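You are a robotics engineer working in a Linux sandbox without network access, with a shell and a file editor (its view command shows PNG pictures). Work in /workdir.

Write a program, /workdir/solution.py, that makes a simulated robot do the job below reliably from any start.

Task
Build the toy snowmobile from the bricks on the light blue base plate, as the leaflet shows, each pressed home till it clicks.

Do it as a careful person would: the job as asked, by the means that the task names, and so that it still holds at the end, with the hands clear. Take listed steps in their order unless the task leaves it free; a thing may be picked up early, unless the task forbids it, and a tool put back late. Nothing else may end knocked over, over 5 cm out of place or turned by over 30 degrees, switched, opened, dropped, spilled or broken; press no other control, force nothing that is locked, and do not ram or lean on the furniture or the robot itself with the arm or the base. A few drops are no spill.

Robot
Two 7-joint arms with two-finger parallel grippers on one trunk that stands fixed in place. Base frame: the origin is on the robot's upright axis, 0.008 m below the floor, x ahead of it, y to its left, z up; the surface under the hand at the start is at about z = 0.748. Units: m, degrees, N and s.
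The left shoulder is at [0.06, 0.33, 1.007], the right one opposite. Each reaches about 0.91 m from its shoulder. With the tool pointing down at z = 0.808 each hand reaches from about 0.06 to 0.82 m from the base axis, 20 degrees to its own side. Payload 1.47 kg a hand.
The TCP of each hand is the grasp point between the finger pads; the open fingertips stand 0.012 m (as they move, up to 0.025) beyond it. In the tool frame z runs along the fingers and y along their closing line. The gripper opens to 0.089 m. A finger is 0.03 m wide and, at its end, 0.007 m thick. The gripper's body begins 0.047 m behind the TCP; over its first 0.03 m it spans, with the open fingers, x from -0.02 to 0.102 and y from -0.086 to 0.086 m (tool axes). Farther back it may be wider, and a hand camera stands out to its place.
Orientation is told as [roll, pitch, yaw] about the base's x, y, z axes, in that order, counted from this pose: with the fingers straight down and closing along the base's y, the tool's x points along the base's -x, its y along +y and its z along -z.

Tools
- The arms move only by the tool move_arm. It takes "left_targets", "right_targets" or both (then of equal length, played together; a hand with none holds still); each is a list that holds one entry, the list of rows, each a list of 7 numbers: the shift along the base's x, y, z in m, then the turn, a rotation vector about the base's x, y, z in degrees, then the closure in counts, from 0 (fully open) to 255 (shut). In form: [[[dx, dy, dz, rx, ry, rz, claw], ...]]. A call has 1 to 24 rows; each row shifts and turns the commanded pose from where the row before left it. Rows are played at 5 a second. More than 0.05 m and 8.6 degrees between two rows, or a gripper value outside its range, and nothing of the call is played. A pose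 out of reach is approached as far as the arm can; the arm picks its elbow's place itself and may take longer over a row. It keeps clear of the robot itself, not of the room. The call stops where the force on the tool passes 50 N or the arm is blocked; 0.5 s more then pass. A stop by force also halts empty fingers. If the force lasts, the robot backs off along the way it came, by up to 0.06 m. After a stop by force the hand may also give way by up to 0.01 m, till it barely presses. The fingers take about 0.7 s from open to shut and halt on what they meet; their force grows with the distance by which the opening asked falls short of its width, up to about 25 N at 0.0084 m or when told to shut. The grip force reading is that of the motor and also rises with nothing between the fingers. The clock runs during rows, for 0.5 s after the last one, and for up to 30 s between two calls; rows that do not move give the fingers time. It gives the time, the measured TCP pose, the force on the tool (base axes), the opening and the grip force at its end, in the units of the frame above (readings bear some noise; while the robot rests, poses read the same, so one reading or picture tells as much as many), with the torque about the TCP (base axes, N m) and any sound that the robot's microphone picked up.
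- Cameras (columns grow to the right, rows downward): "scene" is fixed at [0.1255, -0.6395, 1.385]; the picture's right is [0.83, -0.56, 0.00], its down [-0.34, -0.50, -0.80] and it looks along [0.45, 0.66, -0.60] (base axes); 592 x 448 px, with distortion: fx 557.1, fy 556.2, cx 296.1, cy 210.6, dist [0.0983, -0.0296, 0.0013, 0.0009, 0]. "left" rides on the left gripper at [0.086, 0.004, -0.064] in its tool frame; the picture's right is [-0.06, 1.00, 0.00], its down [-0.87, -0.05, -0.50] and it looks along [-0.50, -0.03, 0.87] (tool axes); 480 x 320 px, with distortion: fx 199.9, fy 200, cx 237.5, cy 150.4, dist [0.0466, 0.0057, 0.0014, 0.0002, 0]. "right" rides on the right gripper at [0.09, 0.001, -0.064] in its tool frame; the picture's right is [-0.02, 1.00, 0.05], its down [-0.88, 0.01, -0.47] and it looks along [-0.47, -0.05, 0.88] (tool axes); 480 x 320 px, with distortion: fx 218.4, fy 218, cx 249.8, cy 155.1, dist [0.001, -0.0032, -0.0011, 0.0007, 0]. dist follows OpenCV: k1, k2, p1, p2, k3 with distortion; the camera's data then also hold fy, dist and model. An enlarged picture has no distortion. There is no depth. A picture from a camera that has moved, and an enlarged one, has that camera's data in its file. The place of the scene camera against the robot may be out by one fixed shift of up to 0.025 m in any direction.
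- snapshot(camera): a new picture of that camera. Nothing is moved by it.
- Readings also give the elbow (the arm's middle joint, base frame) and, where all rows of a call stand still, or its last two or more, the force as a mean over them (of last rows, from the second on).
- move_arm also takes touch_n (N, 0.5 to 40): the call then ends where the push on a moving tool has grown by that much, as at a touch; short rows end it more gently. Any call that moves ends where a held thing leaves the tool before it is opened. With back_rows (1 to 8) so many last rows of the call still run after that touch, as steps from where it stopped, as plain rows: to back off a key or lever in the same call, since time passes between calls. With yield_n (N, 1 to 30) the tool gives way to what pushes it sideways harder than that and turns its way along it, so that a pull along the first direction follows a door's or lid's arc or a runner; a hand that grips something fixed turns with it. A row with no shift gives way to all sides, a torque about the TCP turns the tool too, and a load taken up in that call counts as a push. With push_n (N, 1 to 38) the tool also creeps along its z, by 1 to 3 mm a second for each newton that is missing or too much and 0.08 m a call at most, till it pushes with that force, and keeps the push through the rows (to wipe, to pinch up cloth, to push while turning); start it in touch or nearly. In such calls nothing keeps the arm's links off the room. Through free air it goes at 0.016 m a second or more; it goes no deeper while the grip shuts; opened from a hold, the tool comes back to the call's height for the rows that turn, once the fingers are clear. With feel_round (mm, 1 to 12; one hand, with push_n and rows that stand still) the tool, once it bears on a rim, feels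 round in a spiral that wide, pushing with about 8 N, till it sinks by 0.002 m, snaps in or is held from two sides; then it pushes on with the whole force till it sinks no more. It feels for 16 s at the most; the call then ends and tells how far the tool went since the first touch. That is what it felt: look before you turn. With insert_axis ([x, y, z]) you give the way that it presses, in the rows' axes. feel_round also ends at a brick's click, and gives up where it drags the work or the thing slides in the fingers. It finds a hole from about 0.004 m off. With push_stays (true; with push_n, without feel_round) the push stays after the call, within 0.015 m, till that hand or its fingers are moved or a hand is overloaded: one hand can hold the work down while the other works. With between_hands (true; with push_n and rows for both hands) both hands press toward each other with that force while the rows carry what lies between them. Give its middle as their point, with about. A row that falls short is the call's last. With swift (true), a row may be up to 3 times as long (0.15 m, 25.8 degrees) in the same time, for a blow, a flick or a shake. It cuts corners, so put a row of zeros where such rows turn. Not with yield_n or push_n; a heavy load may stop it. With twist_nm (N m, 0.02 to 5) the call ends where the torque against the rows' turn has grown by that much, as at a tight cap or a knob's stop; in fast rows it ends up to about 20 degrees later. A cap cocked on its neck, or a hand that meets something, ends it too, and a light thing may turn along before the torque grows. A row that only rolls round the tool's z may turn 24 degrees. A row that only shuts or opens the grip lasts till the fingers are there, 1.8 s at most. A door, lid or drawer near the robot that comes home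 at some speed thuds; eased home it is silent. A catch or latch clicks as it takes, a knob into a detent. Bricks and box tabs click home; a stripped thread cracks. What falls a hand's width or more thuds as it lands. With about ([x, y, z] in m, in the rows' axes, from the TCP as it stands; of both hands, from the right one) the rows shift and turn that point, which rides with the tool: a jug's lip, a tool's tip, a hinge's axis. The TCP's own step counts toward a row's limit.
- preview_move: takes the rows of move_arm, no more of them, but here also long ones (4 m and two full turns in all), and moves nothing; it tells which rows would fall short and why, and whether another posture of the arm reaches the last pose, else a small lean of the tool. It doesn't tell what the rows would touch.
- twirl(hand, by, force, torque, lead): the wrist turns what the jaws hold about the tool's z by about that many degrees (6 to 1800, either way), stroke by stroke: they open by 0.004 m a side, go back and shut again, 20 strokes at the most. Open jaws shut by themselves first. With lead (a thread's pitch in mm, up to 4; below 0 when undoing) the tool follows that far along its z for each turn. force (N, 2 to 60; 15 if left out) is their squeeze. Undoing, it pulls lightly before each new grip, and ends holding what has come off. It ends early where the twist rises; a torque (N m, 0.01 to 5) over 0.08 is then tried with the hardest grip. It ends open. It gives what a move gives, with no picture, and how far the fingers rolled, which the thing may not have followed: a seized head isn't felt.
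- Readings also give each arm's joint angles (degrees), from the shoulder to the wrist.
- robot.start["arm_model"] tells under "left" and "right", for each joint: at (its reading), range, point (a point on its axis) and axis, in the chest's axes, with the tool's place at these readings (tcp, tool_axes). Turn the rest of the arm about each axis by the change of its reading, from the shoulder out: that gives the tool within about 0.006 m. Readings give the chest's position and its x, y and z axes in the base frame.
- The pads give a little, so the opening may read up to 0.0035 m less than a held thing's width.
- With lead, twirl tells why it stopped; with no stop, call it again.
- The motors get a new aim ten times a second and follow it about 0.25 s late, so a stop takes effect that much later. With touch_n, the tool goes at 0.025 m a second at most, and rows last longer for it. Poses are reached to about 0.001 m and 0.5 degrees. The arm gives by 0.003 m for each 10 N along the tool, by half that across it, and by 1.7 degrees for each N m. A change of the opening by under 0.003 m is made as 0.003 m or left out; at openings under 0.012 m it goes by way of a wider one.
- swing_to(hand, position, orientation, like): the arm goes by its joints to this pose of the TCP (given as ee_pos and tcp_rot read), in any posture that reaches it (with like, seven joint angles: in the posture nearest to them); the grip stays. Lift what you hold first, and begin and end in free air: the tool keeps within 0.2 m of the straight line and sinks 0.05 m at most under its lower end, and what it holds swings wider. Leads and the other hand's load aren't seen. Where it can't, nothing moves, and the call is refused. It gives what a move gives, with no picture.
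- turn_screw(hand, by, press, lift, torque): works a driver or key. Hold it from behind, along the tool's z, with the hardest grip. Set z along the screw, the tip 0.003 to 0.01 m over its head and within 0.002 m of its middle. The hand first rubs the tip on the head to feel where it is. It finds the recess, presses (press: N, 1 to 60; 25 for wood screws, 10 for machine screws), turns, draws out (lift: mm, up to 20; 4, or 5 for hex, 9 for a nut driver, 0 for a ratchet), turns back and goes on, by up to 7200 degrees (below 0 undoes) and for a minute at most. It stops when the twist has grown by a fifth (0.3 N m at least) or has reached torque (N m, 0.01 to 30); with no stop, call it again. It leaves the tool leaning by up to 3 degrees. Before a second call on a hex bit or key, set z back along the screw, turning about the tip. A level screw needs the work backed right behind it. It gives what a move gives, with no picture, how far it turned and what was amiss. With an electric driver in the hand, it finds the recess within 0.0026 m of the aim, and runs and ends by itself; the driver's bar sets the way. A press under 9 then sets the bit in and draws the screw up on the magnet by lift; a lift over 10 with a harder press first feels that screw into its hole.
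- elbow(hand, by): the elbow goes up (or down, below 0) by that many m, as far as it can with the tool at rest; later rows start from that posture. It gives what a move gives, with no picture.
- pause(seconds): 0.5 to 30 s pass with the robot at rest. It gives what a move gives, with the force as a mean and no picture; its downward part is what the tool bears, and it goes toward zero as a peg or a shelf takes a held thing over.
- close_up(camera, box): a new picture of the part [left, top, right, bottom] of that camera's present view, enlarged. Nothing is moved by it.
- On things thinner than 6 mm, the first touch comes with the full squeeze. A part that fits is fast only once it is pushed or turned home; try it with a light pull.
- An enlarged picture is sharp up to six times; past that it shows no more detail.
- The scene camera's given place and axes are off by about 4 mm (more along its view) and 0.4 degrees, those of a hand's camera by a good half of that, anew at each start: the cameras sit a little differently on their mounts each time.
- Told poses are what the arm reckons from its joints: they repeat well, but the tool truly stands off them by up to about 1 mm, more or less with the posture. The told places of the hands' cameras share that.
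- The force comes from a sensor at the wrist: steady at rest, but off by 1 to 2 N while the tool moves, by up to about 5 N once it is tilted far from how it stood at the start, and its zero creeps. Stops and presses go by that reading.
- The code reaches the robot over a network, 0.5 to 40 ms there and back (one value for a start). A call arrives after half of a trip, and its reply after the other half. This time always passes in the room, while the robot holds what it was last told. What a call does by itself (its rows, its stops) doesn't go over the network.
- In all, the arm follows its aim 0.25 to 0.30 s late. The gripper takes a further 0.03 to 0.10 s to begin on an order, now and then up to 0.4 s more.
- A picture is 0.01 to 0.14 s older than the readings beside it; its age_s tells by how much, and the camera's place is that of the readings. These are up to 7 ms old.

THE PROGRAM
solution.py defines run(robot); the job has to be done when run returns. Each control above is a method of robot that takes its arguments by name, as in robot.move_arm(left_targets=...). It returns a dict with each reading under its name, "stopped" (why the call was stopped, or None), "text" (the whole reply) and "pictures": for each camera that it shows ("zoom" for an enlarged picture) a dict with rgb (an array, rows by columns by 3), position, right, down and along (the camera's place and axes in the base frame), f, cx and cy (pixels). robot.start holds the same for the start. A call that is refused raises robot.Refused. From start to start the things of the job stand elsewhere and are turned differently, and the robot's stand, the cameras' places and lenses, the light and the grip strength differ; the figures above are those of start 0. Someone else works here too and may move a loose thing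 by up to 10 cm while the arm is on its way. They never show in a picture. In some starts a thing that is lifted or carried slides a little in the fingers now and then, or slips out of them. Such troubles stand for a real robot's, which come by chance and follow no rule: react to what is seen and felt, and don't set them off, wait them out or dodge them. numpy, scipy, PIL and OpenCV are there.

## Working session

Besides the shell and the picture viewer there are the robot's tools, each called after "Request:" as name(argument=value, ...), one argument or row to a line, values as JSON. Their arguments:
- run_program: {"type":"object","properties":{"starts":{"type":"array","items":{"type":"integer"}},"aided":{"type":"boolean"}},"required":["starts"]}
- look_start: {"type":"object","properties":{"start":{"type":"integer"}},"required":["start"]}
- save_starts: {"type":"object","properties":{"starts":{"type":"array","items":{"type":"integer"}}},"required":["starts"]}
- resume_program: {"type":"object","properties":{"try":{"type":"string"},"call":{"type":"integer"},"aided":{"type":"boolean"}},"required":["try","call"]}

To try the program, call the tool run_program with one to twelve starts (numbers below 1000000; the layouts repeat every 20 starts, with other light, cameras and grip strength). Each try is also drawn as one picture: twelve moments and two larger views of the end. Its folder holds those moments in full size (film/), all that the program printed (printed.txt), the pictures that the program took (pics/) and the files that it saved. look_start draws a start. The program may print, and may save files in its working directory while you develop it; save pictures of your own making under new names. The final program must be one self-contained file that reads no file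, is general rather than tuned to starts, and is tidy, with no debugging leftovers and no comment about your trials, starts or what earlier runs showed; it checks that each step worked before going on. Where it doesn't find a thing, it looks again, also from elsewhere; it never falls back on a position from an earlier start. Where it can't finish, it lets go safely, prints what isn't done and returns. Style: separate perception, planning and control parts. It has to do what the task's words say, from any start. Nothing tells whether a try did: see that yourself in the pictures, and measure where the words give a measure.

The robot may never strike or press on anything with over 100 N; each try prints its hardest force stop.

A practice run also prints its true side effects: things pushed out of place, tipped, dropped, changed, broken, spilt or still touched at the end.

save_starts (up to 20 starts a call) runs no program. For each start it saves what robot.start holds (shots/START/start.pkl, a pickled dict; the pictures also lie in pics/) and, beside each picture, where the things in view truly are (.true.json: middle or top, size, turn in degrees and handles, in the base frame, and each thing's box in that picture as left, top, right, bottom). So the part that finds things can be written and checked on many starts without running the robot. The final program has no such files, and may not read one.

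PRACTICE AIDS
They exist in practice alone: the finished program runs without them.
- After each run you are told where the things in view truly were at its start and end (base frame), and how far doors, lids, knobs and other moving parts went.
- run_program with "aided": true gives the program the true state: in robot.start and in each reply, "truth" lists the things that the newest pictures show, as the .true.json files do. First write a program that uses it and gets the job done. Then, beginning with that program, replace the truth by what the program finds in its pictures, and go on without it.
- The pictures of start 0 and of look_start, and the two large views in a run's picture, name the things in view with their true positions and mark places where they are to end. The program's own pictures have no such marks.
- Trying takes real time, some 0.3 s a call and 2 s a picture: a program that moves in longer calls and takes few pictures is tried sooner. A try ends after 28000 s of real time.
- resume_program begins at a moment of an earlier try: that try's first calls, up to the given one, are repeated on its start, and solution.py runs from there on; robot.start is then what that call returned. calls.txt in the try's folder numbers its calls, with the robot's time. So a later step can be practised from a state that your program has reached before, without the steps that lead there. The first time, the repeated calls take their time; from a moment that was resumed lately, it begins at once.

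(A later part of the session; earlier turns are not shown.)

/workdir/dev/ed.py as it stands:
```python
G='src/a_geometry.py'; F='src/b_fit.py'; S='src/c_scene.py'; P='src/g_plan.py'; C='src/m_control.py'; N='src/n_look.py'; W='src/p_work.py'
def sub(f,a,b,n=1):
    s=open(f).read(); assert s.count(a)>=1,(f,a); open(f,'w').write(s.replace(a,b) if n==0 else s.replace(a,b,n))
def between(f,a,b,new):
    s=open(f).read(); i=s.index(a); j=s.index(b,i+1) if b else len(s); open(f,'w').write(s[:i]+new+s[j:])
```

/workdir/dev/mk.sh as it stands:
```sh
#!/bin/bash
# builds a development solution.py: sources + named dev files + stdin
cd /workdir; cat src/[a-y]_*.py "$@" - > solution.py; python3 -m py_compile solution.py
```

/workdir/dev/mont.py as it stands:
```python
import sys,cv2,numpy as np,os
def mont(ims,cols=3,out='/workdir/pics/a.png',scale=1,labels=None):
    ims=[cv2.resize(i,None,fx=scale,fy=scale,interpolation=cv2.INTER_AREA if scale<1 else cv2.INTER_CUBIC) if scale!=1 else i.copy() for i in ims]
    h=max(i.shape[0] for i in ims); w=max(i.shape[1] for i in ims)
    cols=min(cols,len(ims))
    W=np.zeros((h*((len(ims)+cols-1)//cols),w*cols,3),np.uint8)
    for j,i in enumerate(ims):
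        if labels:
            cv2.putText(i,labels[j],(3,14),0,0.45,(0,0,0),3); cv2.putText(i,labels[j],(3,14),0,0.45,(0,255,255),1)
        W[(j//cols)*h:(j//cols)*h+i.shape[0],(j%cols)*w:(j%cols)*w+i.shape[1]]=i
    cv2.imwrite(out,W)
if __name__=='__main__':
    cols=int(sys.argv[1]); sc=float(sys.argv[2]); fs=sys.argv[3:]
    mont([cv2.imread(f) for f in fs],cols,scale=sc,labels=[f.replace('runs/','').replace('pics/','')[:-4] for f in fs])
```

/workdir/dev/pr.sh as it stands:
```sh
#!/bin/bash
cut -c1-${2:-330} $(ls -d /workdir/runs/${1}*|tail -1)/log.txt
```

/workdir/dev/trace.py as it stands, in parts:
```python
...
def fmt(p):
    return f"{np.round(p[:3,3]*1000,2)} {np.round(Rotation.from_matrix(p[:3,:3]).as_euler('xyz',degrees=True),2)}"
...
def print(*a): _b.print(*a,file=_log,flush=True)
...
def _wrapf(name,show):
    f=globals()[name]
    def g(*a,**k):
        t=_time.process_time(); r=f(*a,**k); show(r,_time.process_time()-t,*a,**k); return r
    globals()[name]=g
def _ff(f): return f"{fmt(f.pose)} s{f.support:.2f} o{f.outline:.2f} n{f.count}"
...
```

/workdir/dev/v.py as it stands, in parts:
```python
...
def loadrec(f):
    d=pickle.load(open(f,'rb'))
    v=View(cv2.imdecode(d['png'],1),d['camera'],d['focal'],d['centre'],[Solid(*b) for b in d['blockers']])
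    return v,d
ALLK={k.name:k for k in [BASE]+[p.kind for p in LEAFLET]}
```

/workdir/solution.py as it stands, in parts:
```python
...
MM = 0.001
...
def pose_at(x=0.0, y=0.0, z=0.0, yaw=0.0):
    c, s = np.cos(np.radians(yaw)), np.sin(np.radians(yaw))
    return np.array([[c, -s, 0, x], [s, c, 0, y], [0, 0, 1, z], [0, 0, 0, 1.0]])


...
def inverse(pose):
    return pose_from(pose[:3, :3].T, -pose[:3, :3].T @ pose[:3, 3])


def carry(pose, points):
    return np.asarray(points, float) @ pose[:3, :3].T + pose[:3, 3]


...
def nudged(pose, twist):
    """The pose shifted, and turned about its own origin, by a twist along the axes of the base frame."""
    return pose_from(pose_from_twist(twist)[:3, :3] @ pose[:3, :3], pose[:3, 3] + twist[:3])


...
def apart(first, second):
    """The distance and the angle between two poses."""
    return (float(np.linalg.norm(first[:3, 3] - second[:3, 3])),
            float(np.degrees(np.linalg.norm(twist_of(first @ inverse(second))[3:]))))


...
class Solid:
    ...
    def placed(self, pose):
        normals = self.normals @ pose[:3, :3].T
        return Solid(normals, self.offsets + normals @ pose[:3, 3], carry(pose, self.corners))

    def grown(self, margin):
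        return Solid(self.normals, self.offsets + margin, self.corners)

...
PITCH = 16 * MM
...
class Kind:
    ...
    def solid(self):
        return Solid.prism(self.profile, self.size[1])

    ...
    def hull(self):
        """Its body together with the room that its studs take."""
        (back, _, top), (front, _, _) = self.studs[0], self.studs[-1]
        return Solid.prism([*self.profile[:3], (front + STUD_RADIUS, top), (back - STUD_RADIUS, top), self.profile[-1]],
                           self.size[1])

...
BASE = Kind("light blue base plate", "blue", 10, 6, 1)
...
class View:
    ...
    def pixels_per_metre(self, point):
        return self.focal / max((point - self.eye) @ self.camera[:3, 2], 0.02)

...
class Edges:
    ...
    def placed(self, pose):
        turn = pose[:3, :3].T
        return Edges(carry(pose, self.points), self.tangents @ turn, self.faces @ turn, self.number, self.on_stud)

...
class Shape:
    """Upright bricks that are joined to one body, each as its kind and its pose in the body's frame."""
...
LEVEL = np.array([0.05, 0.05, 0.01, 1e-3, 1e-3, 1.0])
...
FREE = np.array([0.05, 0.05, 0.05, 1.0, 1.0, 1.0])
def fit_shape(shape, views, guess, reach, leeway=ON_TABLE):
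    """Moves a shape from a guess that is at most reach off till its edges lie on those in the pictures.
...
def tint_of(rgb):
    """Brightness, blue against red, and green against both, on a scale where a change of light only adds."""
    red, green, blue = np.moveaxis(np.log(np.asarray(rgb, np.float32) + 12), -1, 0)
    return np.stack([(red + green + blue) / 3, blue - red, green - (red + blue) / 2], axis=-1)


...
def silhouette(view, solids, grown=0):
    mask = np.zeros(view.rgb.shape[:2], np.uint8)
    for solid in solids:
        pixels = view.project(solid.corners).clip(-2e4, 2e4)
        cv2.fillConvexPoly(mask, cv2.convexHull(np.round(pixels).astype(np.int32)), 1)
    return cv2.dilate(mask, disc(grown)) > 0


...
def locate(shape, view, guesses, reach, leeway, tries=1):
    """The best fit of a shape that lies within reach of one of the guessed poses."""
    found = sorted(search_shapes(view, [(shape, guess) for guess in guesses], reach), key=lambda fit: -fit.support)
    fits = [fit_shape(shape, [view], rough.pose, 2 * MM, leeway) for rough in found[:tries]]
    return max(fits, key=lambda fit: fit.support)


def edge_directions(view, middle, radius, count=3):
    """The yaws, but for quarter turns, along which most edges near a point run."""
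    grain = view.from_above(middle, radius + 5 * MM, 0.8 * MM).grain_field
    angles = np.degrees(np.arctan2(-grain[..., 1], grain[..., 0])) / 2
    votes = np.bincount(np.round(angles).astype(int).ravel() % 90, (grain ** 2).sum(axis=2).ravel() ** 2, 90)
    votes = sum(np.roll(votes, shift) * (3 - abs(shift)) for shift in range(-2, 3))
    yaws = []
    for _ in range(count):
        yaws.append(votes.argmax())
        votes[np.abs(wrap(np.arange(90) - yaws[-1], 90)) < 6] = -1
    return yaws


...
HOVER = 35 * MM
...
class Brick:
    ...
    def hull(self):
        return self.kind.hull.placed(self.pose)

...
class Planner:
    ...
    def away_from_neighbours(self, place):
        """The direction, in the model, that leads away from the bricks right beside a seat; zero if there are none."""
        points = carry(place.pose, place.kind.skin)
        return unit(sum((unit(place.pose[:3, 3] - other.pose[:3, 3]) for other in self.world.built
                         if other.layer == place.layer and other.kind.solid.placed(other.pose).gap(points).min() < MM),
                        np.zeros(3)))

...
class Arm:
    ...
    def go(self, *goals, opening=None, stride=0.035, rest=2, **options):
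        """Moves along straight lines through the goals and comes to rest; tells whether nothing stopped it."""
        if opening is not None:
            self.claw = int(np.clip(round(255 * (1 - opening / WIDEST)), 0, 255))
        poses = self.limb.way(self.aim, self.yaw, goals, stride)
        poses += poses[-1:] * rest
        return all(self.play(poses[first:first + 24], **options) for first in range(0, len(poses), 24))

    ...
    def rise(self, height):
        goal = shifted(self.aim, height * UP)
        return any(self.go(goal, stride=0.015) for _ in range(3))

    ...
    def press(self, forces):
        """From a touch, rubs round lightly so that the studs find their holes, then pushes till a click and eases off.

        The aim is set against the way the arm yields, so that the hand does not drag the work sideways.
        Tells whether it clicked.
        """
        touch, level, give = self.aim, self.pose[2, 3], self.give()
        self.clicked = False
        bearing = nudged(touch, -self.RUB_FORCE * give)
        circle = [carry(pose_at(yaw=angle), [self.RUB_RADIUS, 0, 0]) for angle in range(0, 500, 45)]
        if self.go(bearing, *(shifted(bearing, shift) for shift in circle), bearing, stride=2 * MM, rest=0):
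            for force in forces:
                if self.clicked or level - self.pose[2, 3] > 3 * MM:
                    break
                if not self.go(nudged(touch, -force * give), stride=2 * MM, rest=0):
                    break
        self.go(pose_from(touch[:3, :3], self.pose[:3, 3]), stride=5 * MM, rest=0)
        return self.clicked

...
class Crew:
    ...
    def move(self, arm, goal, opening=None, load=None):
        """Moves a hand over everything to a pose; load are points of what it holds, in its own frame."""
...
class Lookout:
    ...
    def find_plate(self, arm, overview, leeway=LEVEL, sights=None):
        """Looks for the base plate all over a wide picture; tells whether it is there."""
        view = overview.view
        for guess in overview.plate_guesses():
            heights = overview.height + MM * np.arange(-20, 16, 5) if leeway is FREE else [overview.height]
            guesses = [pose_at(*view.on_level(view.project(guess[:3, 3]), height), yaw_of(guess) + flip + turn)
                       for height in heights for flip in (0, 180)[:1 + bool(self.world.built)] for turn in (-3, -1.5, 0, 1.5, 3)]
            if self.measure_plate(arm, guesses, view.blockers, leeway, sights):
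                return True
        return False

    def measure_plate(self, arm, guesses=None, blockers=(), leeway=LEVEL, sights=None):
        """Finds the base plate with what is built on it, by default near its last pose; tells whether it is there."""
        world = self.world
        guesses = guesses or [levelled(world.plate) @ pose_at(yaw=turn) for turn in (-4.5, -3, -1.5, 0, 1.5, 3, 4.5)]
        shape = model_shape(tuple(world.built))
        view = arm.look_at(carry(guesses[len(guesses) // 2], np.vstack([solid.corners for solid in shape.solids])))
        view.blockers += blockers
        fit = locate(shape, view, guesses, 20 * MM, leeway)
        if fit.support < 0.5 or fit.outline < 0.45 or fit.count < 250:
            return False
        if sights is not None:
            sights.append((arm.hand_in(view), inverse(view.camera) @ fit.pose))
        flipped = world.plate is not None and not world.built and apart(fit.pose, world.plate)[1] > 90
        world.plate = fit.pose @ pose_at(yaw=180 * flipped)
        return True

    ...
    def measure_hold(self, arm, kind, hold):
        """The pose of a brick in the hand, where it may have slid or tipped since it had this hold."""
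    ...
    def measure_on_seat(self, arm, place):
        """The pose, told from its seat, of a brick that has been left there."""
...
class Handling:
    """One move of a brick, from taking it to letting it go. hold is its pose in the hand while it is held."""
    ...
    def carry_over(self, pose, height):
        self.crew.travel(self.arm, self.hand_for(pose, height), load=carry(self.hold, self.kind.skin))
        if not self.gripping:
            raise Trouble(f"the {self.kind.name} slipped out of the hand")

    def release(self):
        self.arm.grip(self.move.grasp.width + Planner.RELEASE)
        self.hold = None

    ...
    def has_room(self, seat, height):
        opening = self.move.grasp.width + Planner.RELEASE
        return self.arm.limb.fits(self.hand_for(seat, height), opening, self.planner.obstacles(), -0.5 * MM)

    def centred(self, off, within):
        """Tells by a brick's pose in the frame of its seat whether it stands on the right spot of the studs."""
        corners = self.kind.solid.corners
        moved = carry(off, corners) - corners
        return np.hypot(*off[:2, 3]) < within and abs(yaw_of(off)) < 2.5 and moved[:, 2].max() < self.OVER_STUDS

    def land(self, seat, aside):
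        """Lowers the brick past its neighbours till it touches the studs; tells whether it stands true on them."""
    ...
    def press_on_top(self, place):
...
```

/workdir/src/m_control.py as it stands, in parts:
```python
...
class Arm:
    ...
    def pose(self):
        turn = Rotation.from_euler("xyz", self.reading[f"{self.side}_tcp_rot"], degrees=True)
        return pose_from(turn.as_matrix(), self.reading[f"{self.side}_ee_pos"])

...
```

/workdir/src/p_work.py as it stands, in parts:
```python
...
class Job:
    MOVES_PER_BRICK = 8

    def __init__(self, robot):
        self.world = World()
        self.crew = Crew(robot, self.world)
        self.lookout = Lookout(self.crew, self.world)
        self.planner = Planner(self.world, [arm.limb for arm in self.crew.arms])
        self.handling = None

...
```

```bash
cd /workdir && cat > dev/brief.sh <<'E'
#!/bin/bash
for d in /workdir/runs/$1*; do echo "## $(basename $d)"; grep "^Step\|^Stop\|^=====\|^PRESS\|^OFFSET\|^DRAW\|^   off\|^Not done\|^missing" $d/log.txt | sed 's/ hold .* T/ T/; s/  */ /g; s/ clutter.*//' | grep -v "${2:-zzz}" | awk '/^=====/{printf "\n"} {printf "%s |", $0}'; echo; done
E
chmod +x dev/brief.sh; dev/brief.sh 015 'Not done'; dev/pr.sh 015_start26 170 | grep -v '^rec\|miss \[' | sed -n '/=====/,$p' | sed -n '9,36p'
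```

```text
## 015_start20
missing [] |
===== black 1x4 plate R final=True cost 0.0 T71 |OFFSET (1, 0, 0) | off [-0.81 -0.59 3.98] [-0.07 0.3 -0.08] True | off [ 0.9 -0.29 2.98] [ 0.05 -0.03 -0.03] True |PRESS top False | off [ 0.35 0.17 -0.08] [0.04 0.43 0.01] True |
===== black 1x4 plate L final=True cost 0.0 T113 |OFFSET (0, 1.2, 0) | off [-0.6 -0.25 3.54] [-0.19 -0.07 -0.15] True | off [ 1.65 -0.9 0.97] [-0.03 -0.09 0.16] True |PRESS top True | off [ 0.37 0.19 -0.19] [-0.04 0. 0.03] True |
===== grey 2x4 plate L final=True cost 0.0 T153 |OFFSET (0.9, 0.9, 0) | off [-0.55 -0.31 3.54] [ 0.19 0.02 -0.05] True | off [ 0.05 -0.12 3.73] [-0.02 -0.15 -0.02] True |PRESS top False | off [-0.1 -0.04 0.38] [ 0.14 -0.79 -0.08] True |
===== grey 2x4 brick R final=True cost 0.0 T193 |OFFSET (1.2, 0, 0) | off [-0.67 0.28 3.61] [-0.15 0.2 0.2 ] True |PRESS grip True | off [0.25 0.03 0.38] [0.14 0.15 0.15] True |
===== black 2x4 brick R final=True cost 0.0 T228 |OFFSET (0, 1.5, 0) | off [-0.49 -1.16 4.42] [-0.3 0.14 0.48] False | off [-0.45 0.39 4.79] [-0.46 -0.07 0.21] True | off [0.36 0.32 3.75] [-0.37 -0.67 0.12] True |PRESS top False | off [ 0.24 -0.35 0.72] [ 0.73 -0.47 -0.51] True |
===== red 2x2 plate R final=True cost 0.0 T269 |OFFSET (0, 1, 0) | off [ 0.04 -0.78 4.74] [0.18 0.47 0.46] True |PRESS grip False | off [-0.11 -1.01 0.2 ] [ 0.3 0.02 -0.25] False | off [-0.07 -0.99 0.25] [ 0.26 -0.1 -0.18] False | off [ 0.36 -0.53 0.25] [ 0.26 -0.1 0.32] True |PRESS grip True | off [-1.21 -0.03 -0.59] [ 0.28 -1.36 -0.09] True |
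===== red 2x6 plate L final=True cost 0.0 T345 |OFFSET (0, 0.5, 1.2) | off [-0.43 -0.62 5.37] [ 0.07 0.14 -0.09] False | off [-0.36 -0.01 5.26] [0.13 0.07 1.03] True | off [-0.73 0.15 4.86] [-0.19 0.57 0.27] True |PRESS top True | off [-0.73 0.15 2.98] [-0.02 -0.05 0.06] True |PRESS top True | off [0.03 0.06 0.26] [-0.1 -0.01 -0.04] True |
===== red 2x3 slope L final=True cost 0.0 T425 |OFFSET (1, 0, 0) | off [0.36 0.23 4.29] [ 0.04 -0.02 -0.2 ] True |PRESS grip True | off [0.29 0.13 0.14] [-0.04 -0.27 0.09] True |
===== red 2x2 brick R final=True cost 0.0 T463 |OFFSET (0, 1, 2) | off [-0.23 0.45 4.06] [-0.03 0.19 0.18] True |PRESS grip False | off [1.33 2.72 4.18] [-0.11 -0.24 1.82] False | off [-0.02 0.65 3.29] [-0.21 0.16 0.22] True |PRESS grip False | off [ 0.78 -0. -0.03] [-0.15 0.12 0.05] False | off [0.67 0.06 0.01] [-0.12 0.22 0.05] False |Step 6: the red 2x2 brick does not find its studs. |Stopping: the right hand fell short of its goal. |
## 015_start26
missing [] |
===== black 1x4 plate L final=True cost 0.0 T65 |OFFSET (1, 0, 0) | off [-0.52 0.09 2.9 ] [ 0.35 -0.09 -0.05] True | off [-7.34 0.17 3.92] [-0.01 -0.2 0.09] False |Step 2: the black 1x4 plate stands off its studs. |missing ['black 1x4 plate'] |
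===== black 1x4 plate L final=True cost 0.0 T130 |OFFSET (0, 1.2, 0) |Step 2: the base plate is not where it was. |missing ['black 1x4 plate'] |Stopping: the black 1x4 plate could not be put on. |
  [66] l [544.2 106.  800.2] [0.3,0.1,118.1] d[ 0.  -0.6  0.2] F[-0.1,-0.3,0.0] w15.6   
loc#29 1 [ -0.15   0.24 -25.79] [ 0.05 -0.17 -0.31] s0.61 o0.73 n306 0.1s
loc#30 1 [537.2   66.95 731.62] [ -0.01   0.   117.84] s0.85 o0.88 n1288 0.1s
OFFSET (1, 0, 0)
  [69] l [535.4 121.9 801. ] [0.3,0.1,118.1] d[-0.2 -0.  -0.2] F[-0.1,-0.2,0.1] w15.6   
  [70] l [535.8 121.7 770.2] [0.3,0.0,118.1] d[ 0.2 -0.2  0.2] F[0.1,-0.2,0.1] w15.6 {'touch_n': 4}  
  [71] l [535.8 121.6 770.5] [0.3,0.1,118.1] d[ 0.2 -0.3  0.5] F[0.0,-0.3,0.1] w15.6   
  [72] l [535.9 121.4 767.4] [0.3,0.1,118.1] d[ 0.3 -0.5  0. ] F[0.3,-0.3,-0.2] w15.6 {'touch_n': 2} STOP 
   off [-0.52  0.09  2.9 ] [ 0.35 -0.09 -0.05] True
  [73] l [535.9 121.4 767.4] [0.3,0.0,118.1] d[ 0.3 -0.5  0. ] F[-0.1,-0.2,-0.1] w23.9   
  [74] l [535.6 121.9 802.7] [0.2,0.2,118.2] d[ 0.  -0.   0.3] F[-0.3,-0.1,-0.1] w23.9   
loc#31 1 [530.18  81.58 731.7 ] [ -0.01   0.   117.52] s0.77 o0.79 n1333 0.1s
loc#32 1 [532.53 128.65 742.02] [ -0.02  -0.2  117.62] s0.46 o0.70 n340 0.1s
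   off [-7.34  0.17  3.92] [-0.01 -0.2   0.09] False
Step 2: the black 1x4 plate stands off its studs.
  [77] l [535.6 121.9 802.6] [0.2,0.2,118.2] d[ 0.  -0.   0.2] F[-0.2,-0.3,-0.2] w23.9   
  [78] l [535.6 121.6 837.6] [0.2,0.2,118.2] d[ 0.  -0.3  0.2] F[-0.1,-0.1,-0.3] w23.9   
  [79] l [ 379.6  239.8 1069.9] [0.1,0.0,0.0] d[-0.4 -0.2 -0.1] F[-0.2,-0.2,-0.1] w88.3   
loc#33 1 [537.93  68.03 732.51] [ -0.02   0.   117.68] s0.70 o0.58 n1941 0.1s
  [91] r [ 380.  -239.8 1069.5] [0.1,-0.4,0.1] d[ 0.   0.2 -0.5] F[0.1,-0.4,-0.1] w88.8   
  [98] l [ 600.1  179.7 1070.1] [0.1,0.0,0.0] d[ 0.1 -0.3  0.1] F[0.1,-0.1,0.1] w88.3   
  [101] r [ 599.7 -180.5 1070. ] [0.1,-0.4,0.1] d[-0.3 -0.5  0. ] F[0.5,-0.4,-0.1] w88.8   
  [107] l [ 499.9  379.6 1069.7] [0.3,0.1,18.4] d[-0.1 -0.4 -0.3] F[-0.3,-0.1,0.0] w88.3   
  [110] r [ 499.  -379.8 1069.8] [0.2,-0.4,-18.1] d[-1.   0.2 -0.2] F[0.4,-0.4,-0.1] w88.8   
  [116] l [ 680.2  299.5 1069.7] [0.2,0.0,9.3] d[ 0.2 -0.5 -0.3] F[-0.2,0.1,-0.2] w88.3   
  [119] r [ 679.2 -300.1 1069.8] [-0.1,-0.1,-9.1] d[-0.8 -0.1 -0.2] F[0.4,0.0,-0.3] w88.8   
  [125] l [ 300.   160.  1069.7] [0.3,0.1,0.1] d[ 0.  -0.  -0.3] F[-0.1,-0.3,0.1] w88.3   
  [130] r [ 299.7 -160.2 1069.8] [0.2,-0.4,0.0] d[-0.3 -0.2 -0.2] F[0.8,-0.2,-0.1] w88.8   
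```

```bash
cd /workdir && dev/pr.sh 015_start20 210 | grep -v '^rec\|miss \[\|^loc' | grep -B6 '^PRESS' | sed 's/ \[[-0-9.]*,[-0-9.]*,[-0-9.]*\] d/ d/; s/  */ /g' | cut -c1-150
```

```text
 [85] r [432.6 -26.8 790.5] d[-0.3 1.2 1.1] F[-0.5,1.5,3.0] w0.0 
 [86] r [432.9 -27. 789.5] d[1.8 1.9 4.7] F[0.1,1.2,9.5] w0.0 
 [87] r [432.9 -27. 789.2] d[3.6 2.8 9.1] F[0.4,2.4,16.7] w0.0 
 [88] r [433.3 -26.8 788.9] d[ 5.6 3.9 12.8] F[0.5,1.5,22.7] w0.0 
 [89] r [433.4 -26.9 788.7] d[ 7.3 4.6 16.7] F[1.4,2.5,29.4] w0.0 
 [90] r [432.9 -27.2 789.1] d[-0.5 -0.3 0.4] F[-0.3,0.6,1.0] w0.0 
PRESS top False
--
 [114] l [442.1 -75.6 820.1] d[-0.7 0.1 -0.1] F[-0.7,-0.7,-0.3] w0.0 
 [115] l [441.7 -76.3 796.8] d[-0.9 -0.7 -0.2] F[-0.4,-0.5,-0.1] w0.0 
 [116] l [441.9 -76.2 793.4] d[-0.7 -0.6 0. ] F[-0.3,-0.5,0.2] w0.0 {'touch_n': 2.5} STOP 
 [117] l [441.9 -74.3 792.6] d[-0.3 0.4 2. ] F[-0.5,0.9,3.8] w0.0 
 [118] l [442.1 -74.3 789.6] d[ 0.8 -1.5 4.5] F[-0.6,0.7,8.8] w0.0 ['heard: click']
 [119] l [441.9 -74.2 789.7] d[-0.2 0.1 0.1] F[-0.5,-0.2,0.9] w0.0 
PRESS top True
--
 [143] l [540.2 -60.7 792.9] d[-0.3 0.4 2.7] F[-1.3,1.0,4.7] w0.0 
 [144] l [540.6 -61.1 792.5] d[ 1. -1.5 8.4] F[-0.2,0.6,12.6] w0.0 
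 [145] l [540.9 -61. 790.7] d[ 2.2 -2.9 12.8] F[1.6,-1.6,16.8] w0.0 
 [146] l [540.8 -60.9 790.6] d[ 2.9 -4.1 18.1] F[1.9,-0.3,24.0] w0.0 
 [147] l [540.6 -60.9 789.8] d[ 3.5 -5.5 22.7] F[1.3,-1.2,30.4] w0.0 
 [148] l [540.1 -60.8 790.2] d[-0.5 0.1 0.4] F[-0.6,-0.5,0.4] w0.0 
PRESS top False
--
 off [-0.67 0.28 3.61] [-0.15 0.2 0.2 ] True
 [166] r [476.7 -51.6 792.5] d[0.5 1.7 1.9] F[0.0,1.6,3.1] w31.7 
 [167] r [476.3 -52.4 790.7] d[1.1 2.1 3.7] F[-0.1,0.3,6.3] w31.7 
 [168] r [476.2 -52.4 790.7] d[1.9 3.2 7.4] F[-0.8,0.3,12.1] w31.7 
 [169] r [476.2 -52.4 789.8] d[2.7 4.2 9.6] F[-1.0,0.8,16.1] w31.7 
 [170] r [476.1 -52.3 789.9] d[-0.1 0.1 0.1] F[-0.3,0.3,0.3] w31.7 ['heard: click,pop']
PRESS grip True
--
 [195] r [540.3 -60.3 816.2] d[0.3 0.6 0.2] F[0.1,0.6,-0.1] w0.0 
 [196] r [540.2 -59.7 811.8] d[0.2 1.2 0. ] F[-0.1,0.3,0.5] w0.0 {'touch_n': 2.5} STOP 
 [197] r [540.4 -60.6 811.4] d[1.2 1. 2.3] F[0.2,1.3,2.8] w0.0 
 [198] r [540.4 -60.7 811. ] d[2.8 2.4 7.4] F[0.8,2.0,10.0] w0.0 
 [199] r [540.5 -60.5 808.6] d[ 4.5 4.1 10.5] F[2.5,2.3,15.4] w0.0 
 [200] r [541. -60.5 808.7] d[ 0.5 -0. 0.1] F[-0.8,0.2,1.1] w0.0 
PRESS top False
--
 [217] r [556.7 -64.8 810.6] d[0.9 0.1 0. ] F[-0.3,0.5,0.2] w31.7 {'touch_n': 2} STOP 
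 off [ 0.04 -0.78 4.74] [0.18 0.47 0.46] True
 [218] r [554.9 -64.3 808.7] d[-0.3 1.3 0.9] F[-0.2,1.6,2.3] w31.7 
 [219] r [554.8 -64.8 808.1] d[0.5 1.9 4.5] F[0.5,2.0,7.0] w31.7 
 [220] r [555. -65.4 805.3] d[1.5 2.3 5.9] F[0.8,2.1,9.2] w31.7 
 [221] r [554.8 -65.6 805.3] d[-0.2 -0.2 -0. ] F[0.3,0.6,0.4] w31.7 
PRESS grip False
--
 [233] r [553.4 -63.2 805.4] d[1.7 2.8 7. ] F[0.6,1.2,10.1] w31.7 
 [234] r [553.4 -63.3 805.4] d[ 2.6 3.8 11.2] F[0.7,1.5,15.9] w31.7 
 [235] r [553.5 -63.2 805.2] d[ 3.4 4.8 14.5] F[0.4,1.8,20.0] w31.7 
 [236] r [553.6 -63.1 804.9] d[ 4.1 5.6 17. ] F[1.9,1.6,23.7] w31.7 
 [237] r [553.5 -63. 804.2] d[ 4.6 6.4 19.1] F[2.2,2.9,26.6] w31.7 ['heard: click']
 [238] r [553.3 -63. 804.3] d[-0.2 -0. 0.1] F[0.0,0.6,0.1] w31.7 
PRESS grip True
--
 [265] l [494.9 -57.2 822.9] d[-0.6 -0.5 0.1] F[-0.5,-0.3,-0.2] w0.0 
 [266] l [495.1 -57.1 819.8] d[-0.4 -0.4 0. ] F[-0.3,-0.7,0.3] w0.0 {'touch_n': 2.5} STOP 
 [267] l [495.1 -56.3 819.5] d[ 0.1 -0.5 2.6] F[0.2,-0.6,4.3] w0.0 
 [268] l [495.1 -56.4 819.1] d[ 1.1 -2.4 8. ] F[-1.6,1.1,12.1] w0.0 
 [269] l [495.4 -56.3 818.3] d[ 2.4 -4. 13. ] F[0.4,-0.1,17.9] w0.0 ['heard: click']
 [270] l [495.1 -56.8 818.4] d[-0.3 -0.5 0.1] F[-1.0,-0.4,0.7] w0.0 
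PRESS top True
--
 [277] l [495.1 -56.4 818.3] d[-0.1 -0.3 0. ] F[-0.5,-0.6,0.6] w0.0 {'touch_n': 2.5} STOP 
 [278] l [494.2 -55.2 818.4] d[-0.5 -0. 3. ] F[-1.1,1.1,5.3] w0.0 
 [279] l [494.4 -55.6 818.4] d[ 0.7 -2.2 8.8] F[-1.4,1.7,14.0] w0.0 
 [280] l [494.4 -56. 817.7] d[ 1.7 -4.3 13.9] F[0.0,0.9,20.0] w0.0 ['heard: pop']
 [281] l [493.8 -55.5 815.4] d[ 2. -5.4 16.7] F[0.7,-0.4,24.7] w0.0 ['heard: click,click']
 [282] l [492.9 -55.5 815.7] d[-0.9 -0. 0.3] F[0.0,-1.1,0.4] w0.0 
PRESS top True
--
 off [0.36 0.23 4.29] [ 0.04 -0.02 -0.2 ] True
 [299] l [465.3 -50.6 819.4] d[-0.3 0.4 1.9] F[-0.4,1.0,3.8] w31.7 
 [300] l [465.5 -50.9 819.2] d[ 0.6 -1.2 5.8] F[-1.2,2.6,10.7] w31.7 
 [301] l [465.5 -50.8 818.8] d[ 1.3 -2.5 9.5] F[-0.7,1.2,15.3] w31.7 
 [302] l [465.3 -50.6 815.8] d[ 1.7 -3.4 10. ] F[1.0,-0.5,15.0] w31.7 ['heard: click,click,click,click']
 [303] l [464.8 -50.4 815.9] d[-0.5 0.2 0.1] F[-0.5,-0.5,0.0] w31.7 
PRESS grip True
--
 [322] r [500.3 -52.3 818.3] d[1.2 2.3 6.6] F[0.2,1.7,10.1] w31.7 
 [323] r [500.4 -52.3 818.2] d[ 2. 3.3 10.5] F[1.8,2.7,15.8] w31.7 
 [324] r [500.5 -52.2 818.2] d[ 2.6 4.3 13.8] F[-0.2,0.4,21.3] w31.7 
 [325] r [500.5 -52.2 818.2] d[ 3.1 4.9 16.5] F[0.6,1.2,25.4] w31.7 
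 [326] r [500.5 -52.3 818.2] d[ 3.6 5.5 19.1] F[1.0,0.6,28.4] w31.7 
 [327] r [500.4 -52.3 818.2] d[-0.1 -0. -0. ] F[-0.2,0.7,-0.1] w31.7 
PRESS grip False
--
 [332] r [499. -54.2 817.3] d[0.2 0.7 0. ] F[-0.1,0.4,-0.3] w31.7 {'touch_n': 2} STOP 
 off [-0.02 0.65 3.29] [-0.21 0.16 0.22] True
 [333] r [498.2 -54.7 817.2] d[-0.1 0.9 2.6] F[0.3,1.4,2.9] w31.7 
 [334] r [498.2 -54.7 816.9] d[0.6 1.8 6.2] F[-1.0,-0.2,9.4] w31.7 
 [335] r [498.2 -54.6 814.1] d[1.3 2.9 7.4] F[0.4,1.3,11.3] w31.7 
 [336] r [498.2 -54.7 814.1] d[-0. -0.1 -0. ] F[-0.2,0.4,0.2] w31.7 
PRESS grip False
```

```bash
cd /workdir && cat > dev/seg.sh <<'E'
#!/bin/bash
# seg.sh RUN first last
awk -v a=$2 -v b=$3 '/^  \[[0-9]+\]/{n=substr($1,2)+0} n>=a&&n<=b' $(ls -d /workdir/runs/${1}*|tail -1)/log.txt | grep -v "${4:-zzzz}" | sed 's/ \[[-0-9.]*,[-0-9.]*,[-0-9.]*\] d/ d/; s/  */ /g; s/; the commanded pose.*//' | cut -c1-170
E
chmod +x dev/seg.sh; grep -o '^  \[[0-9]*\]\|heard[^]]*' runs/015_start20/log.txt | grep -B1 heard | grep -v '^--' | paste -sd' '; dev/seg.sh 015_start20 73 111 '^loc'; dev/seg.sh 015_start20 182 192 '^loc'; dev/seg.sh 015_start20 221 232 '^loc'
```

```text
  [118] heard: click'   [170] heard: click,pop'   [237] heard: click'   [260] heard: pop'   [269] heard: click'   [280] heard: pop'   [281] heard: click,click'   [302] heard: click,click,click,click'   [347] heard: click'
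 [74] r [449.6 -29.2 815.7] d[ 1. 0.1 -1. ] F[-0.2,0.7,-0.2] w15.6 
 [75] r [449.6 -29.7 786.2] d[ 1. -0.4 -0.7] F[-0.4,0.7,0.1] w15.6 {'touch_n': 4} 
 [76] r [449.3 -28.8 786.4] d[ 0.7 0.5 -0.5] F[-0.2,0.6,0.0] w15.6 
 [77] r [449.3 -28.8 785.4] d[0.7 0.5 0. ] F[-0.1,0.3,0.2] w15.6 {'touch_n': 2} STOP 
 off [-0.81 -0.59 3.98] [-0.07 0.3 -0.08] True
 [78] r [449.3 -28.8 785.4] d[0.7 0.5 0. ] F[0.0,0.4,-0.2] w24.0 
 [79] r [449.5 -29.4 819.9] d[ 0.9 -0.1 -0.5] F[0.0,0.5,-0.1] w24.0 
 off [ 0.9 -0.29 2.98] [ 0.05 -0.03 -0.03] True
 [82] r [449.5 -29.4 819.9] d[ 0.9 -0.1 -0.5] F[0.1,0.3,0.0] w0.0 
 [83] r [434.3 -27. 796.8] d[0.5 0.5 0.2] F[0.2,0.3,-0.3] w0.0 
 [84] r [434.1 -27. 791.7] d[0.3 0.5 0. ] F[-0.3,0.3,0.0] w0.0 {'touch_n': 2.5} STOP 
 [85] r [432.6 -26.8 790.5] d[-0.3 1.2 1.1] F[-0.5,1.5,3.0] w0.0 
 [86] r [432.9 -27. 789.5] d[1.8 1.9 4.7] F[0.1,1.2,9.5] w0.0 
 [87] r [432.9 -27. 789.2] d[3.6 2.8 9.1] F[0.4,2.4,16.7] w0.0 
 [88] r [433.3 -26.8 788.9] d[ 5.6 3.9 12.8] F[0.5,1.5,22.7] w0.0 
 [89] r [433.4 -26.9 788.7] d[ 7.3 4.6 16.7] F[1.4,2.5,29.4] w0.0 
 [90] r [432.9 -27.2 789.1] d[-0.5 -0.3 0.4] F[-0.3,0.6,1.0] w0.0 
PRESS top False
 [91] r [434. -26.8 808.5] d[ 0.6 0.1 -0.2] F[-0.1,0.7,-0.2] w0.0 
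 [92] r [434. -26.8 808.4] d[ 0.6 0.1 -0.3] F[0.0,0.7,0.0] w49.5 
 off [ 0.35 0.17 -0.08] [0.04 0.43 0.01] True
state 94
===== black 1x4 plate L final=True cost 0.0 hold [ -0. 0. -26.58] [ 0. -0. 180.] from [418.28 219.58 748.19] [ -0. -0. 109.13] to [426.55 -74.4 754.64] [ 0.02 0.01 -7.63]
 [95] r [ 300.4 -449.8 1020.2] d[0.4 0.2 0.2] F[0.0,0.6,0.0] w49.5 
 [96] l [390. 273.6 858.4] d[-0.7 0.3 -0.4] F[-0.6,-0.3,-0.2] w31.7 
 [97] l [418.2 219.9 809.5] d[-0.1 0.3 -0.3] F[-0.3,-0.5,0.0] w31.7 
 [99] l [419.6 219.1 803.9] d[-0.2 -0.1 -0. ] F[-0.6,-0.9,0.0] w31.7 
 [100] l [418.9 219.1 773.2] d[-0.9 -0.1 -0.7] F[-0.2,-0.7,-0.7] w31.7 {'touch_n': 4} 
 [101] l [420.3 219.7 774.3] d[-0.4 0.4 -0.3] F[-0.1,-0.6,-0.1] w31.7 
 [102] l [420.3 219.7 774.3] d[-0.4 0.4 -0.3] F[-0.1,-0.6,-0.1] w15.6 
 [103] l [425.9 -74.7 815.6] d[-0.7 -0.3 -0.6] F[-0.5,-0.4,-0.3] w15.6 
OFFSET (0, 1.2, 0)
 [106] l [442.6 -75.4 816.4] d[-0.2 0.3 -0.2] F[-0.6,-1.0,-0.1] w15.6 
 [107] l [441.9 -75.8 786.5] d[-0.9 -0.1 -0.7] F[-0.8,-0.7,-0.4] w15.6 {'touch_n': 4} 
 [108] l [442. -75.7 786.4] d[-0.8 -0. -0.8] F[-0.8,-0.9,-0.2] w15.6 
 [109] l [442.2 -75.8 785.2] d[-0.6 -0.1 0. ] F[-0.4,-0.9,0.0] w15.6 {'touch_n': 2} STOP 
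 off [-0.6 -0.25 3.54] [-0.19 -0.07 -0.15] True
 [110] l [442.1 -75.8 785.2] d[-0.7 -0.1 0. ] F[-0.4,-0.8,-0.4] w24.0 
 [111] l [442.1 -75.6 820.2] d[-0.7 0.1 0. ] F[-0.6,-0.7,-0.2] w24.0 
 off [ 1.65 -0.9 0.97] [-0.03 -0.09 0.16] True
 [184] r [539.3 -62.3 825.1] d[0.5 0.2 0. ] F[-0.2,0.6,-0.6] w31.7 
 [185] r [539.2 -61.8 794.1] d[ 0.4 0.7 -0.5] F[-0.1,0.6,-0.5] w31.7 {'touch_n': 4} 
 [186] r [539.3 -61.9 794.5] d[ 0.5 0.6 -0.1] F[0.0,0.6,-0.6] w31.7 
 [187] r [539.4 -61.6 793.5] d[0.6 0.9 0. ] F[0.1,0.4,0.3] w31.7 {'touch_n': 2} STOP 
 off [-0.49 -1.16 4.42] [-0.3 0.14 0.48] False
 off [-0.45 0.39 4.79] [-0.46 -0.07 0.21] True
 [190] r [539.3 -61.6 793.5] d[0.5 0.9 0. ] F[0.0,0.4,-0.2] w39.6 
 [191] r [539.1 -62. 828.5] d[0.3 0.5 0. ] F[-0.3,0.7,-0.5] w39.6 
 off [0.36 0.32 3.75] [-0.37 -0.67 0.12] True
 [221] r [554.8 -65.6 805.3] d[-0.2 -0.2 -0. ] F[0.3,0.6,0.4] w31.7 
PRESS grip False
 off [-0.11 -1.01 0.2 ] [ 0.3 0.02 -0.25] False
 [224] r [554.9 -65.6 808.4] d[-0.1 -0.2 0.1] F[-0.4,0.8,-1.2] w31.7 
 [225] r [553.6 -64.7 810.2] d[-0.1 0.6 -0.4] F[-0.4,0.6,-1.1] w31.7 
 [226] r [554.3 -64.5 805.4] d[0.6 0.8 0.3] F[0.2,0.9,0.5] w31.7 {'touch_n': 2} 
 off [-0.07 -0.99 0.25] [ 0.26 -0.1 -0.18] False
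 [229] r [554.1 -65.1 807.5] d[ 0.4 0.2 -0.6] F[-0.3,0.5,-1.4] w31.7 
 [230] r [553.6 -63.8 810.2] d[ 0.4 0.4 -0.5] F[-0.3,0.7,-1.4] w31.7 
 [231] r [553.9 -64. 805.4] d[0.7 0.2 0. ] F[0.0,0.8,0.1] w31.7 {'touch_n': 2} STOP 
 off [ 0.36 -0.53 0.25] [ 0.26 -0.1 0.32] True
 [232] r [553.3 -63. 805.5] d[0.7 1.9 2.9] F[0.4,1.7,4.3] w31.7 
```

```bash
cd /workdir && python3 - <<'E'
exec(open('dev/ed.py').read())
sub(S,'''def edge_directions(view''','''def count_studs_off(shape, view, pose, expected):
    """Edges fit the base plate nearly as well a row of studs aside. Gives the pose among these that covers its blue."""
    def bare(candidate):
        solids = [solid.placed(candidate) for solid in shape.solids]
        return silhouette(view, solids[:1]) & ~silhouette(view, solids[1:]) & clear

    clear, blueness = ~silhouette(view, view.blockers, 3), tint_of(view.rgb)[..., 1]
    inside, outside = bare(pose), clear & ~silhouette(view, [solid.placed(pose) for solid in shape.solids])
    if min(inside.sum(), outside.sum()) < 100:
        return pose
    plate, wood = np.median(blueness[inside]), np.median(blueness[outside])
    votes = ((blueness - wood) / max(plate - wood, 0.1)).clip(0, 1) - 0.5
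    cell = (PITCH * view.pixels_per_metre(pose[:3, 3])) ** 2
    candidates = [pose @ pose_at(column * PITCH, row * PITCH) for column in range(-2, 3) for row in range(-2, 3)]
    return max(candidates, key=lambda each: votes[bare(each)].sum() / cell - 0.05 * apart(each, expected)[0] / PITCH)


def locate_plate(shape, view, guesses, leeway):
    """The fit of the base plate and what is built on it, near the guesses, of which the first is the likeliest."""
    fit = locate(shape, view, guesses, 20 * MM, leeway)
    return fit_shape(shape, [view], count_studs_off(shape, view, fit.pose, guesses[0]), MM, leeway)


def edge_directions(view''')
sub(N,'for turn in (-4.5, -3, -1.5, 0, 1.5, 3, 4.5)]','for turn in (0, -1.5, 1.5, -3, 3, -4.5, 4.5)]')
sub(N,'carry(guesses[len(guesses) // 2],','carry(guesses[0],')
sub(N,'fit = locate(shape, view, guesses, 20 * MM, leeway)','fit = locate_plate(shape, view, guesses, leeway)')
sub(N,'heights = overview.height + MM * np.arange(-20, 16, 5) if leeway is FREE else [overview.height]','heights = overview.height + MM * np.array([0, -5, 5, -10, 10, -15, 15, -20] if leeway is FREE else [0])')
between(C,'            for force in forces:\n                if self.clicked or','                if not self.go(nudged(touch, -force','            for force in forces:\n')
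E
cat >> dev/v.py <<'E'
def loadloc(run,n):
    v,d=loadrec(glob.glob(f'/workdir/runs/{run}*/loc{n:03d}.pkl')[0]); return v,d,Shape([(ALLK[a],b) for a,b in d['parts']],1.5*MM if d['parts'][0][0]==BASE.name else MM)
E
cat > /tmp/t.py <<'E'
exec(open('/workdir/dev/v.py').read())
for run in ('015_start20','015_start26'):
  for f in sorted(glob.glob(f'/workdir/runs/{run}/loc*.pkl')):
    n=int(f[-7:-4]); v,d,sh=loadloc(run,n)
    if d['parts'][0][0]!=BASE.name or n>50: continue
    t=time.time(); p=count_studs_off(sh,v,d['pose'],d['pose']); t=time.time()-t
    if apart(p,d['pose'])[0]>MM: print(run,n,len(sh.solids),fmt(d['pose'])[:24],'->',fmt(p)[:24],round(t,2),fit_shape(sh,[v],d['pose'],MM,LEVEL).support,fit_shape(sh,[v],p,MM,LEVEL).support)
E
python3 /tmp/t.py
cat >> dev/trace.py <<'E'
_wrapf('locate_plate',lambda r,t,shape,view,guesses,leeway: print('   plate',_ff(r),f'moved {apart(r.pose,guesses[0])[0]*1000:.1f}'))
E
cat > dev/x.py <<'E'
def _seat(self,place):
    arm, world = self.arm, self.world
    in_model = inverse(world.plate) @ self.move.goal
    self.carry_over(self.move.goal, HOVER)
    self.hold = self.lookout.measure_hold(arm, self.kind, self.hold)
    self.lookout.measure_plate(arm, blockers=[self.kind.hull.placed(self.carried).grown(MM)])
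    seat = world.plate @ in_model
    self.land(seat, world.plate[:3, :3] @ self.planner.away_from_neighbours(place))
    if self.has_room(seat, 0): arm.press(self.FORCES_IN_GRIP)
    self.release(); arm.rise(HOVER)
    self.centred(self.lookout.measure_on_seat(self.arm, place),MM)
    self.press_on_top(place)
    self.centred(self.lookout.measure_on_seat(self.arm, place),MM)
    world.built.append(place)
Handling.seat=_seat
E
dev/mk.sh dev/trace.py dev/x.py </dev/null;  sed -i 's/MOVES_PER_BRICK = 8/MOVES_PER_BRICK = 2/' solution.py
```

```text
Traceback (most recent call last):
  File "/tmp/t.py", line 6, in <module>
    t=time.time(); p=count_studs_off(sh,v,d['pose'],d['pose']); t=time.time()-t
      ^^^^
NameError: name 'time' is not defined. Did you forget to import 'time'?
```

```bash
cd /workdir && sed -i '1s/$/,time/' dev/v.py && python3 /tmp/t.py
```

```text
015_start20 2 1 [545.54 -34.88 747.32] [ -> [529.68 -32.83 747.37] [ 0.01 0.5150560698093322 0.5002616586824606
015_start20 3 1 [776.64 -50.8  721.49] [ -> [792.36 -53.76 721.42] [ 0.01 0.25856562707159514 0.22184510103748403
015_start20 34 1 [493.96 -59.61 748.2 ] [ -> [509.82 -61.73 748.2 ] [ 0.01 0.8073481000096939 0.8652699188277404
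015_start20 35 1 [478.22 -57.65 748.33] [ -> [509.94 -61.9  748.32] [ 0.01 0.7462648758198653 0.8821814462291954
015_start20 37 1 [477.31 -56.98 748.24] [ -> [509.03 -61.22 748.24] [ 0.01 0.7062067291141625 0.880665410341865
015_start20 41 2 [493.03 -59.17 748.67] [ -> [508.9  -61.2  748.67] [ 0.01 0.7714988227986942 0.8018984374000515
015_start20 48 3 [492.83 -55.22 748.54] [ -> [508.67 -57.47 748.54] [ 0.01 0.8335655219691792 0.7716327345915269
015_start26 30 1 [537.2   66.95 731.62] [ -> [544.67  52.8  731.62] [ 0.01 0.8499424241089648 0.8985070848200974
015_start26 31 1 [530.18  81.58 731.7 ] [ -> [544.97  53.2  731.7 ] [ 0.01 0.7736280392350366 0.9076584760869246
015_start26 33 1 [537.93  68.03 732.51] [ -> [545.37  53.86 732.51] [ 0.01 0.696071568624833 0.810405139886242
```

Request:
run_program(
  starts=[20,26],
)

```text
start 20: the program ran to its end; ended at 777 s after 574 calls; force stops 0; side effects: none; picture: runs/016_start20/film.png
truly, at the start (base frame, m): light blue base plate middle [0.51, -0.061, 0.753], turned 173.0 degrees; black one-by-four building plate middle [0.419, 0.22, 0.753], turned 109.0 degrees; black one-by-four building plate middle [0.529, -0.244, 0.753], turned 109.0 degrees; grey two-by-four building plate middle [0.454, 0.316, 0.753], turned 106.0 degrees; black two-by-four brick middle [0.587, -0.258, 0.759], turned 84.0 degrees; grey two-by-four brick middle [0.663, -0.294, 0.759], turned -34.0 degrees; red two-by-six building plate middle [0.652, 0.303, 0.753], turned 104.0 degrees; red two-by-two building plate middle [0.413, -0.243, 0.753], turned 55.0 degrees; black two-by-three brick middle [0.42, -0.308, 0.759], turned 162.0 degrees; red two-by-two brick middle [0.647, -0.002, 0.759], turned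 92.0 degrees; red two-by-three sloped brick middle [0.572, 0.243, 0.759], turned 163.0 degrees; white two-by-two sloped brick middle [0.644, 0.135, 0.759], turned 100.0 degrees; green two-by-two brick middle [0.519, 0.037, 0.759], turned 118.0 degrees; yellow two-by-two brick middle [0.52, 0.104, 0.759], turned -88.0 degrees; leaflet middle [0.834, 0.003, 0.88], turned -101.0 degrees
truly, at the end (base frame, m): light blue base plate middle [0.5, -0.05, 0.753], turned 175.0 degrees; black one-by-four building plate middle [0.45, -0.069, 0.759], turned -5.0 degrees; black one-by-four building plate middle [0.454, -0.021, 0.759], turned 175.0 degrees; grey two-by-four building plate middle [0.532, -0.053, 0.759], turned -5.0 degrees; black two-by-four brick middle [0.532, -0.053, 0.772], turned 175.0 degrees; grey two-by-four brick middle [0.468, -0.047, 0.772], turned 85.0 degrees; red two-by-six building plate middle [0.484, -0.048, 0.785], turned -5.0 degrees; red two-by-two building plate middle [0.548, -0.054, 0.785], turned 85.0 degrees; black two-by-three brick middle [0.54, -0.053, 0.798], turned 174.0 degrees; red two-by-two brick middle [0.5, -0.047, 0.802], turned 84.0 degrees; red two-by-three sloped brick middle [0.46, -0.046, 0.798], turned 175.0 degrees; white two-by-two sloped brick middle [0.476, -0.047, 0.822], turned -166.0 degrees; green two-by-two brick middle [0.532, -0.053, 0.817], turned 84.0 degrees; yellow two-by-two brick middle [0.52, 0.104, 0.759], turned -88.0 degrees; white peg tub middle [0.403, -0.578, 0.766], turned -117.0 degrees; yellow peg middle [0.507, -0.62, 0.756], turned -106.0 degrees

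start 26: the program ran to its end; ended at 662 s after 523 calls; force stops 0; side effects: none; picture: runs/016_start26/film.png
truly, at the start (base frame, m): light blue base plate middle [0.545, 0.053, 0.737], turned 118.0 degrees; black one-by-four building plate middle [0.481, 0.363, 0.737], turned 134.0 degrees; black one-by-four building plate middle [0.372, 0.243, 0.737], turned -47.0 degrees; grey two-by-four building plate middle [0.656, 0.335, 0.737], turned -116.0 degrees; black two-by-four brick middle [0.643, 0.237, 0.743], turned -143.0 degrees; grey two-by-four brick middle [0.47, 0.279, 0.743], turned 123.0 degrees; red two-by-six building plate middle [0.531, -0.116, 0.737], turned 62.0 degrees; red two-by-two building plate middle [0.473, -0.065, 0.737], turned 101.0 degrees; black two-by-three brick middle [0.433, 0.026, 0.743], turned -130.0 degrees; red two-by-two brick middle [0.327, 0.218, 0.743], turned 65.0 degrees; red two-by-three sloped brick middle [0.403, -0.261, 0.743], turned 122.0 degrees; white two-by-two sloped brick middle [0.341, 0.314, 0.743], turned 91.0 degrees; green two-by-two brick middle [0.542, -0.203, 0.743], turned 96.0 degrees; yellow two-by-two brick middle [0.647, 0.138, 0.743], turned -82.0 degrees; white peg tub middle [0.442, -0.491, 0.75], turned -110.0 degrees
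truly, at the end (base frame, m): light blue base plate middle [0.536, 0.06, 0.737], turned 116.0 degrees; black one-by-four building plate middle [0.486, 0.107, 0.743], turned 116.0 degrees; black one-by-four building plate middle [0.536, 0.113, 0.743], turned -64.0 degrees; grey two-by-four building plate middle [0.536, 0.06, 0.743], turned -64.0 degrees; black two-by-four brick middle [0.55, 0.03, 0.756], turned 116.0 degrees; grey two-by-four brick middle [0.522, 0.088, 0.756], turned 26.0 degrees; red two-by-six building plate middle [0.532, 0.07, 0.774], turned 116.0 degrees; red two-by-two building plate middle [0.558, 0.015, 0.768], turned 116.0 degrees; black two-by-three brick middle [0.554, 0.015, 0.788], turned -62.0 degrees; red two-by-two brick middle [0.531, 0.061, 0.791], turned 25.0 degrees; red two-by-three sloped brick middle [0.513, 0.096, 0.79], turned 115.0 degrees; white two-by-two sloped brick middle [0.341, 0.314, 0.743], turned 91.0 degrees; green two-by-two brick middle [0.542, -0.203, 0.743], turned 96.0 degrees; yellow two-by-two brick middle [0.647, 0.138, 0.743], turned -82.0 degrees; white peg tub middle [0.442, -0.491, 0.75], turned -110.0 degrees; yellow peg middle [0.565, -0.501, 0.74], turned -117.0 degrees
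```

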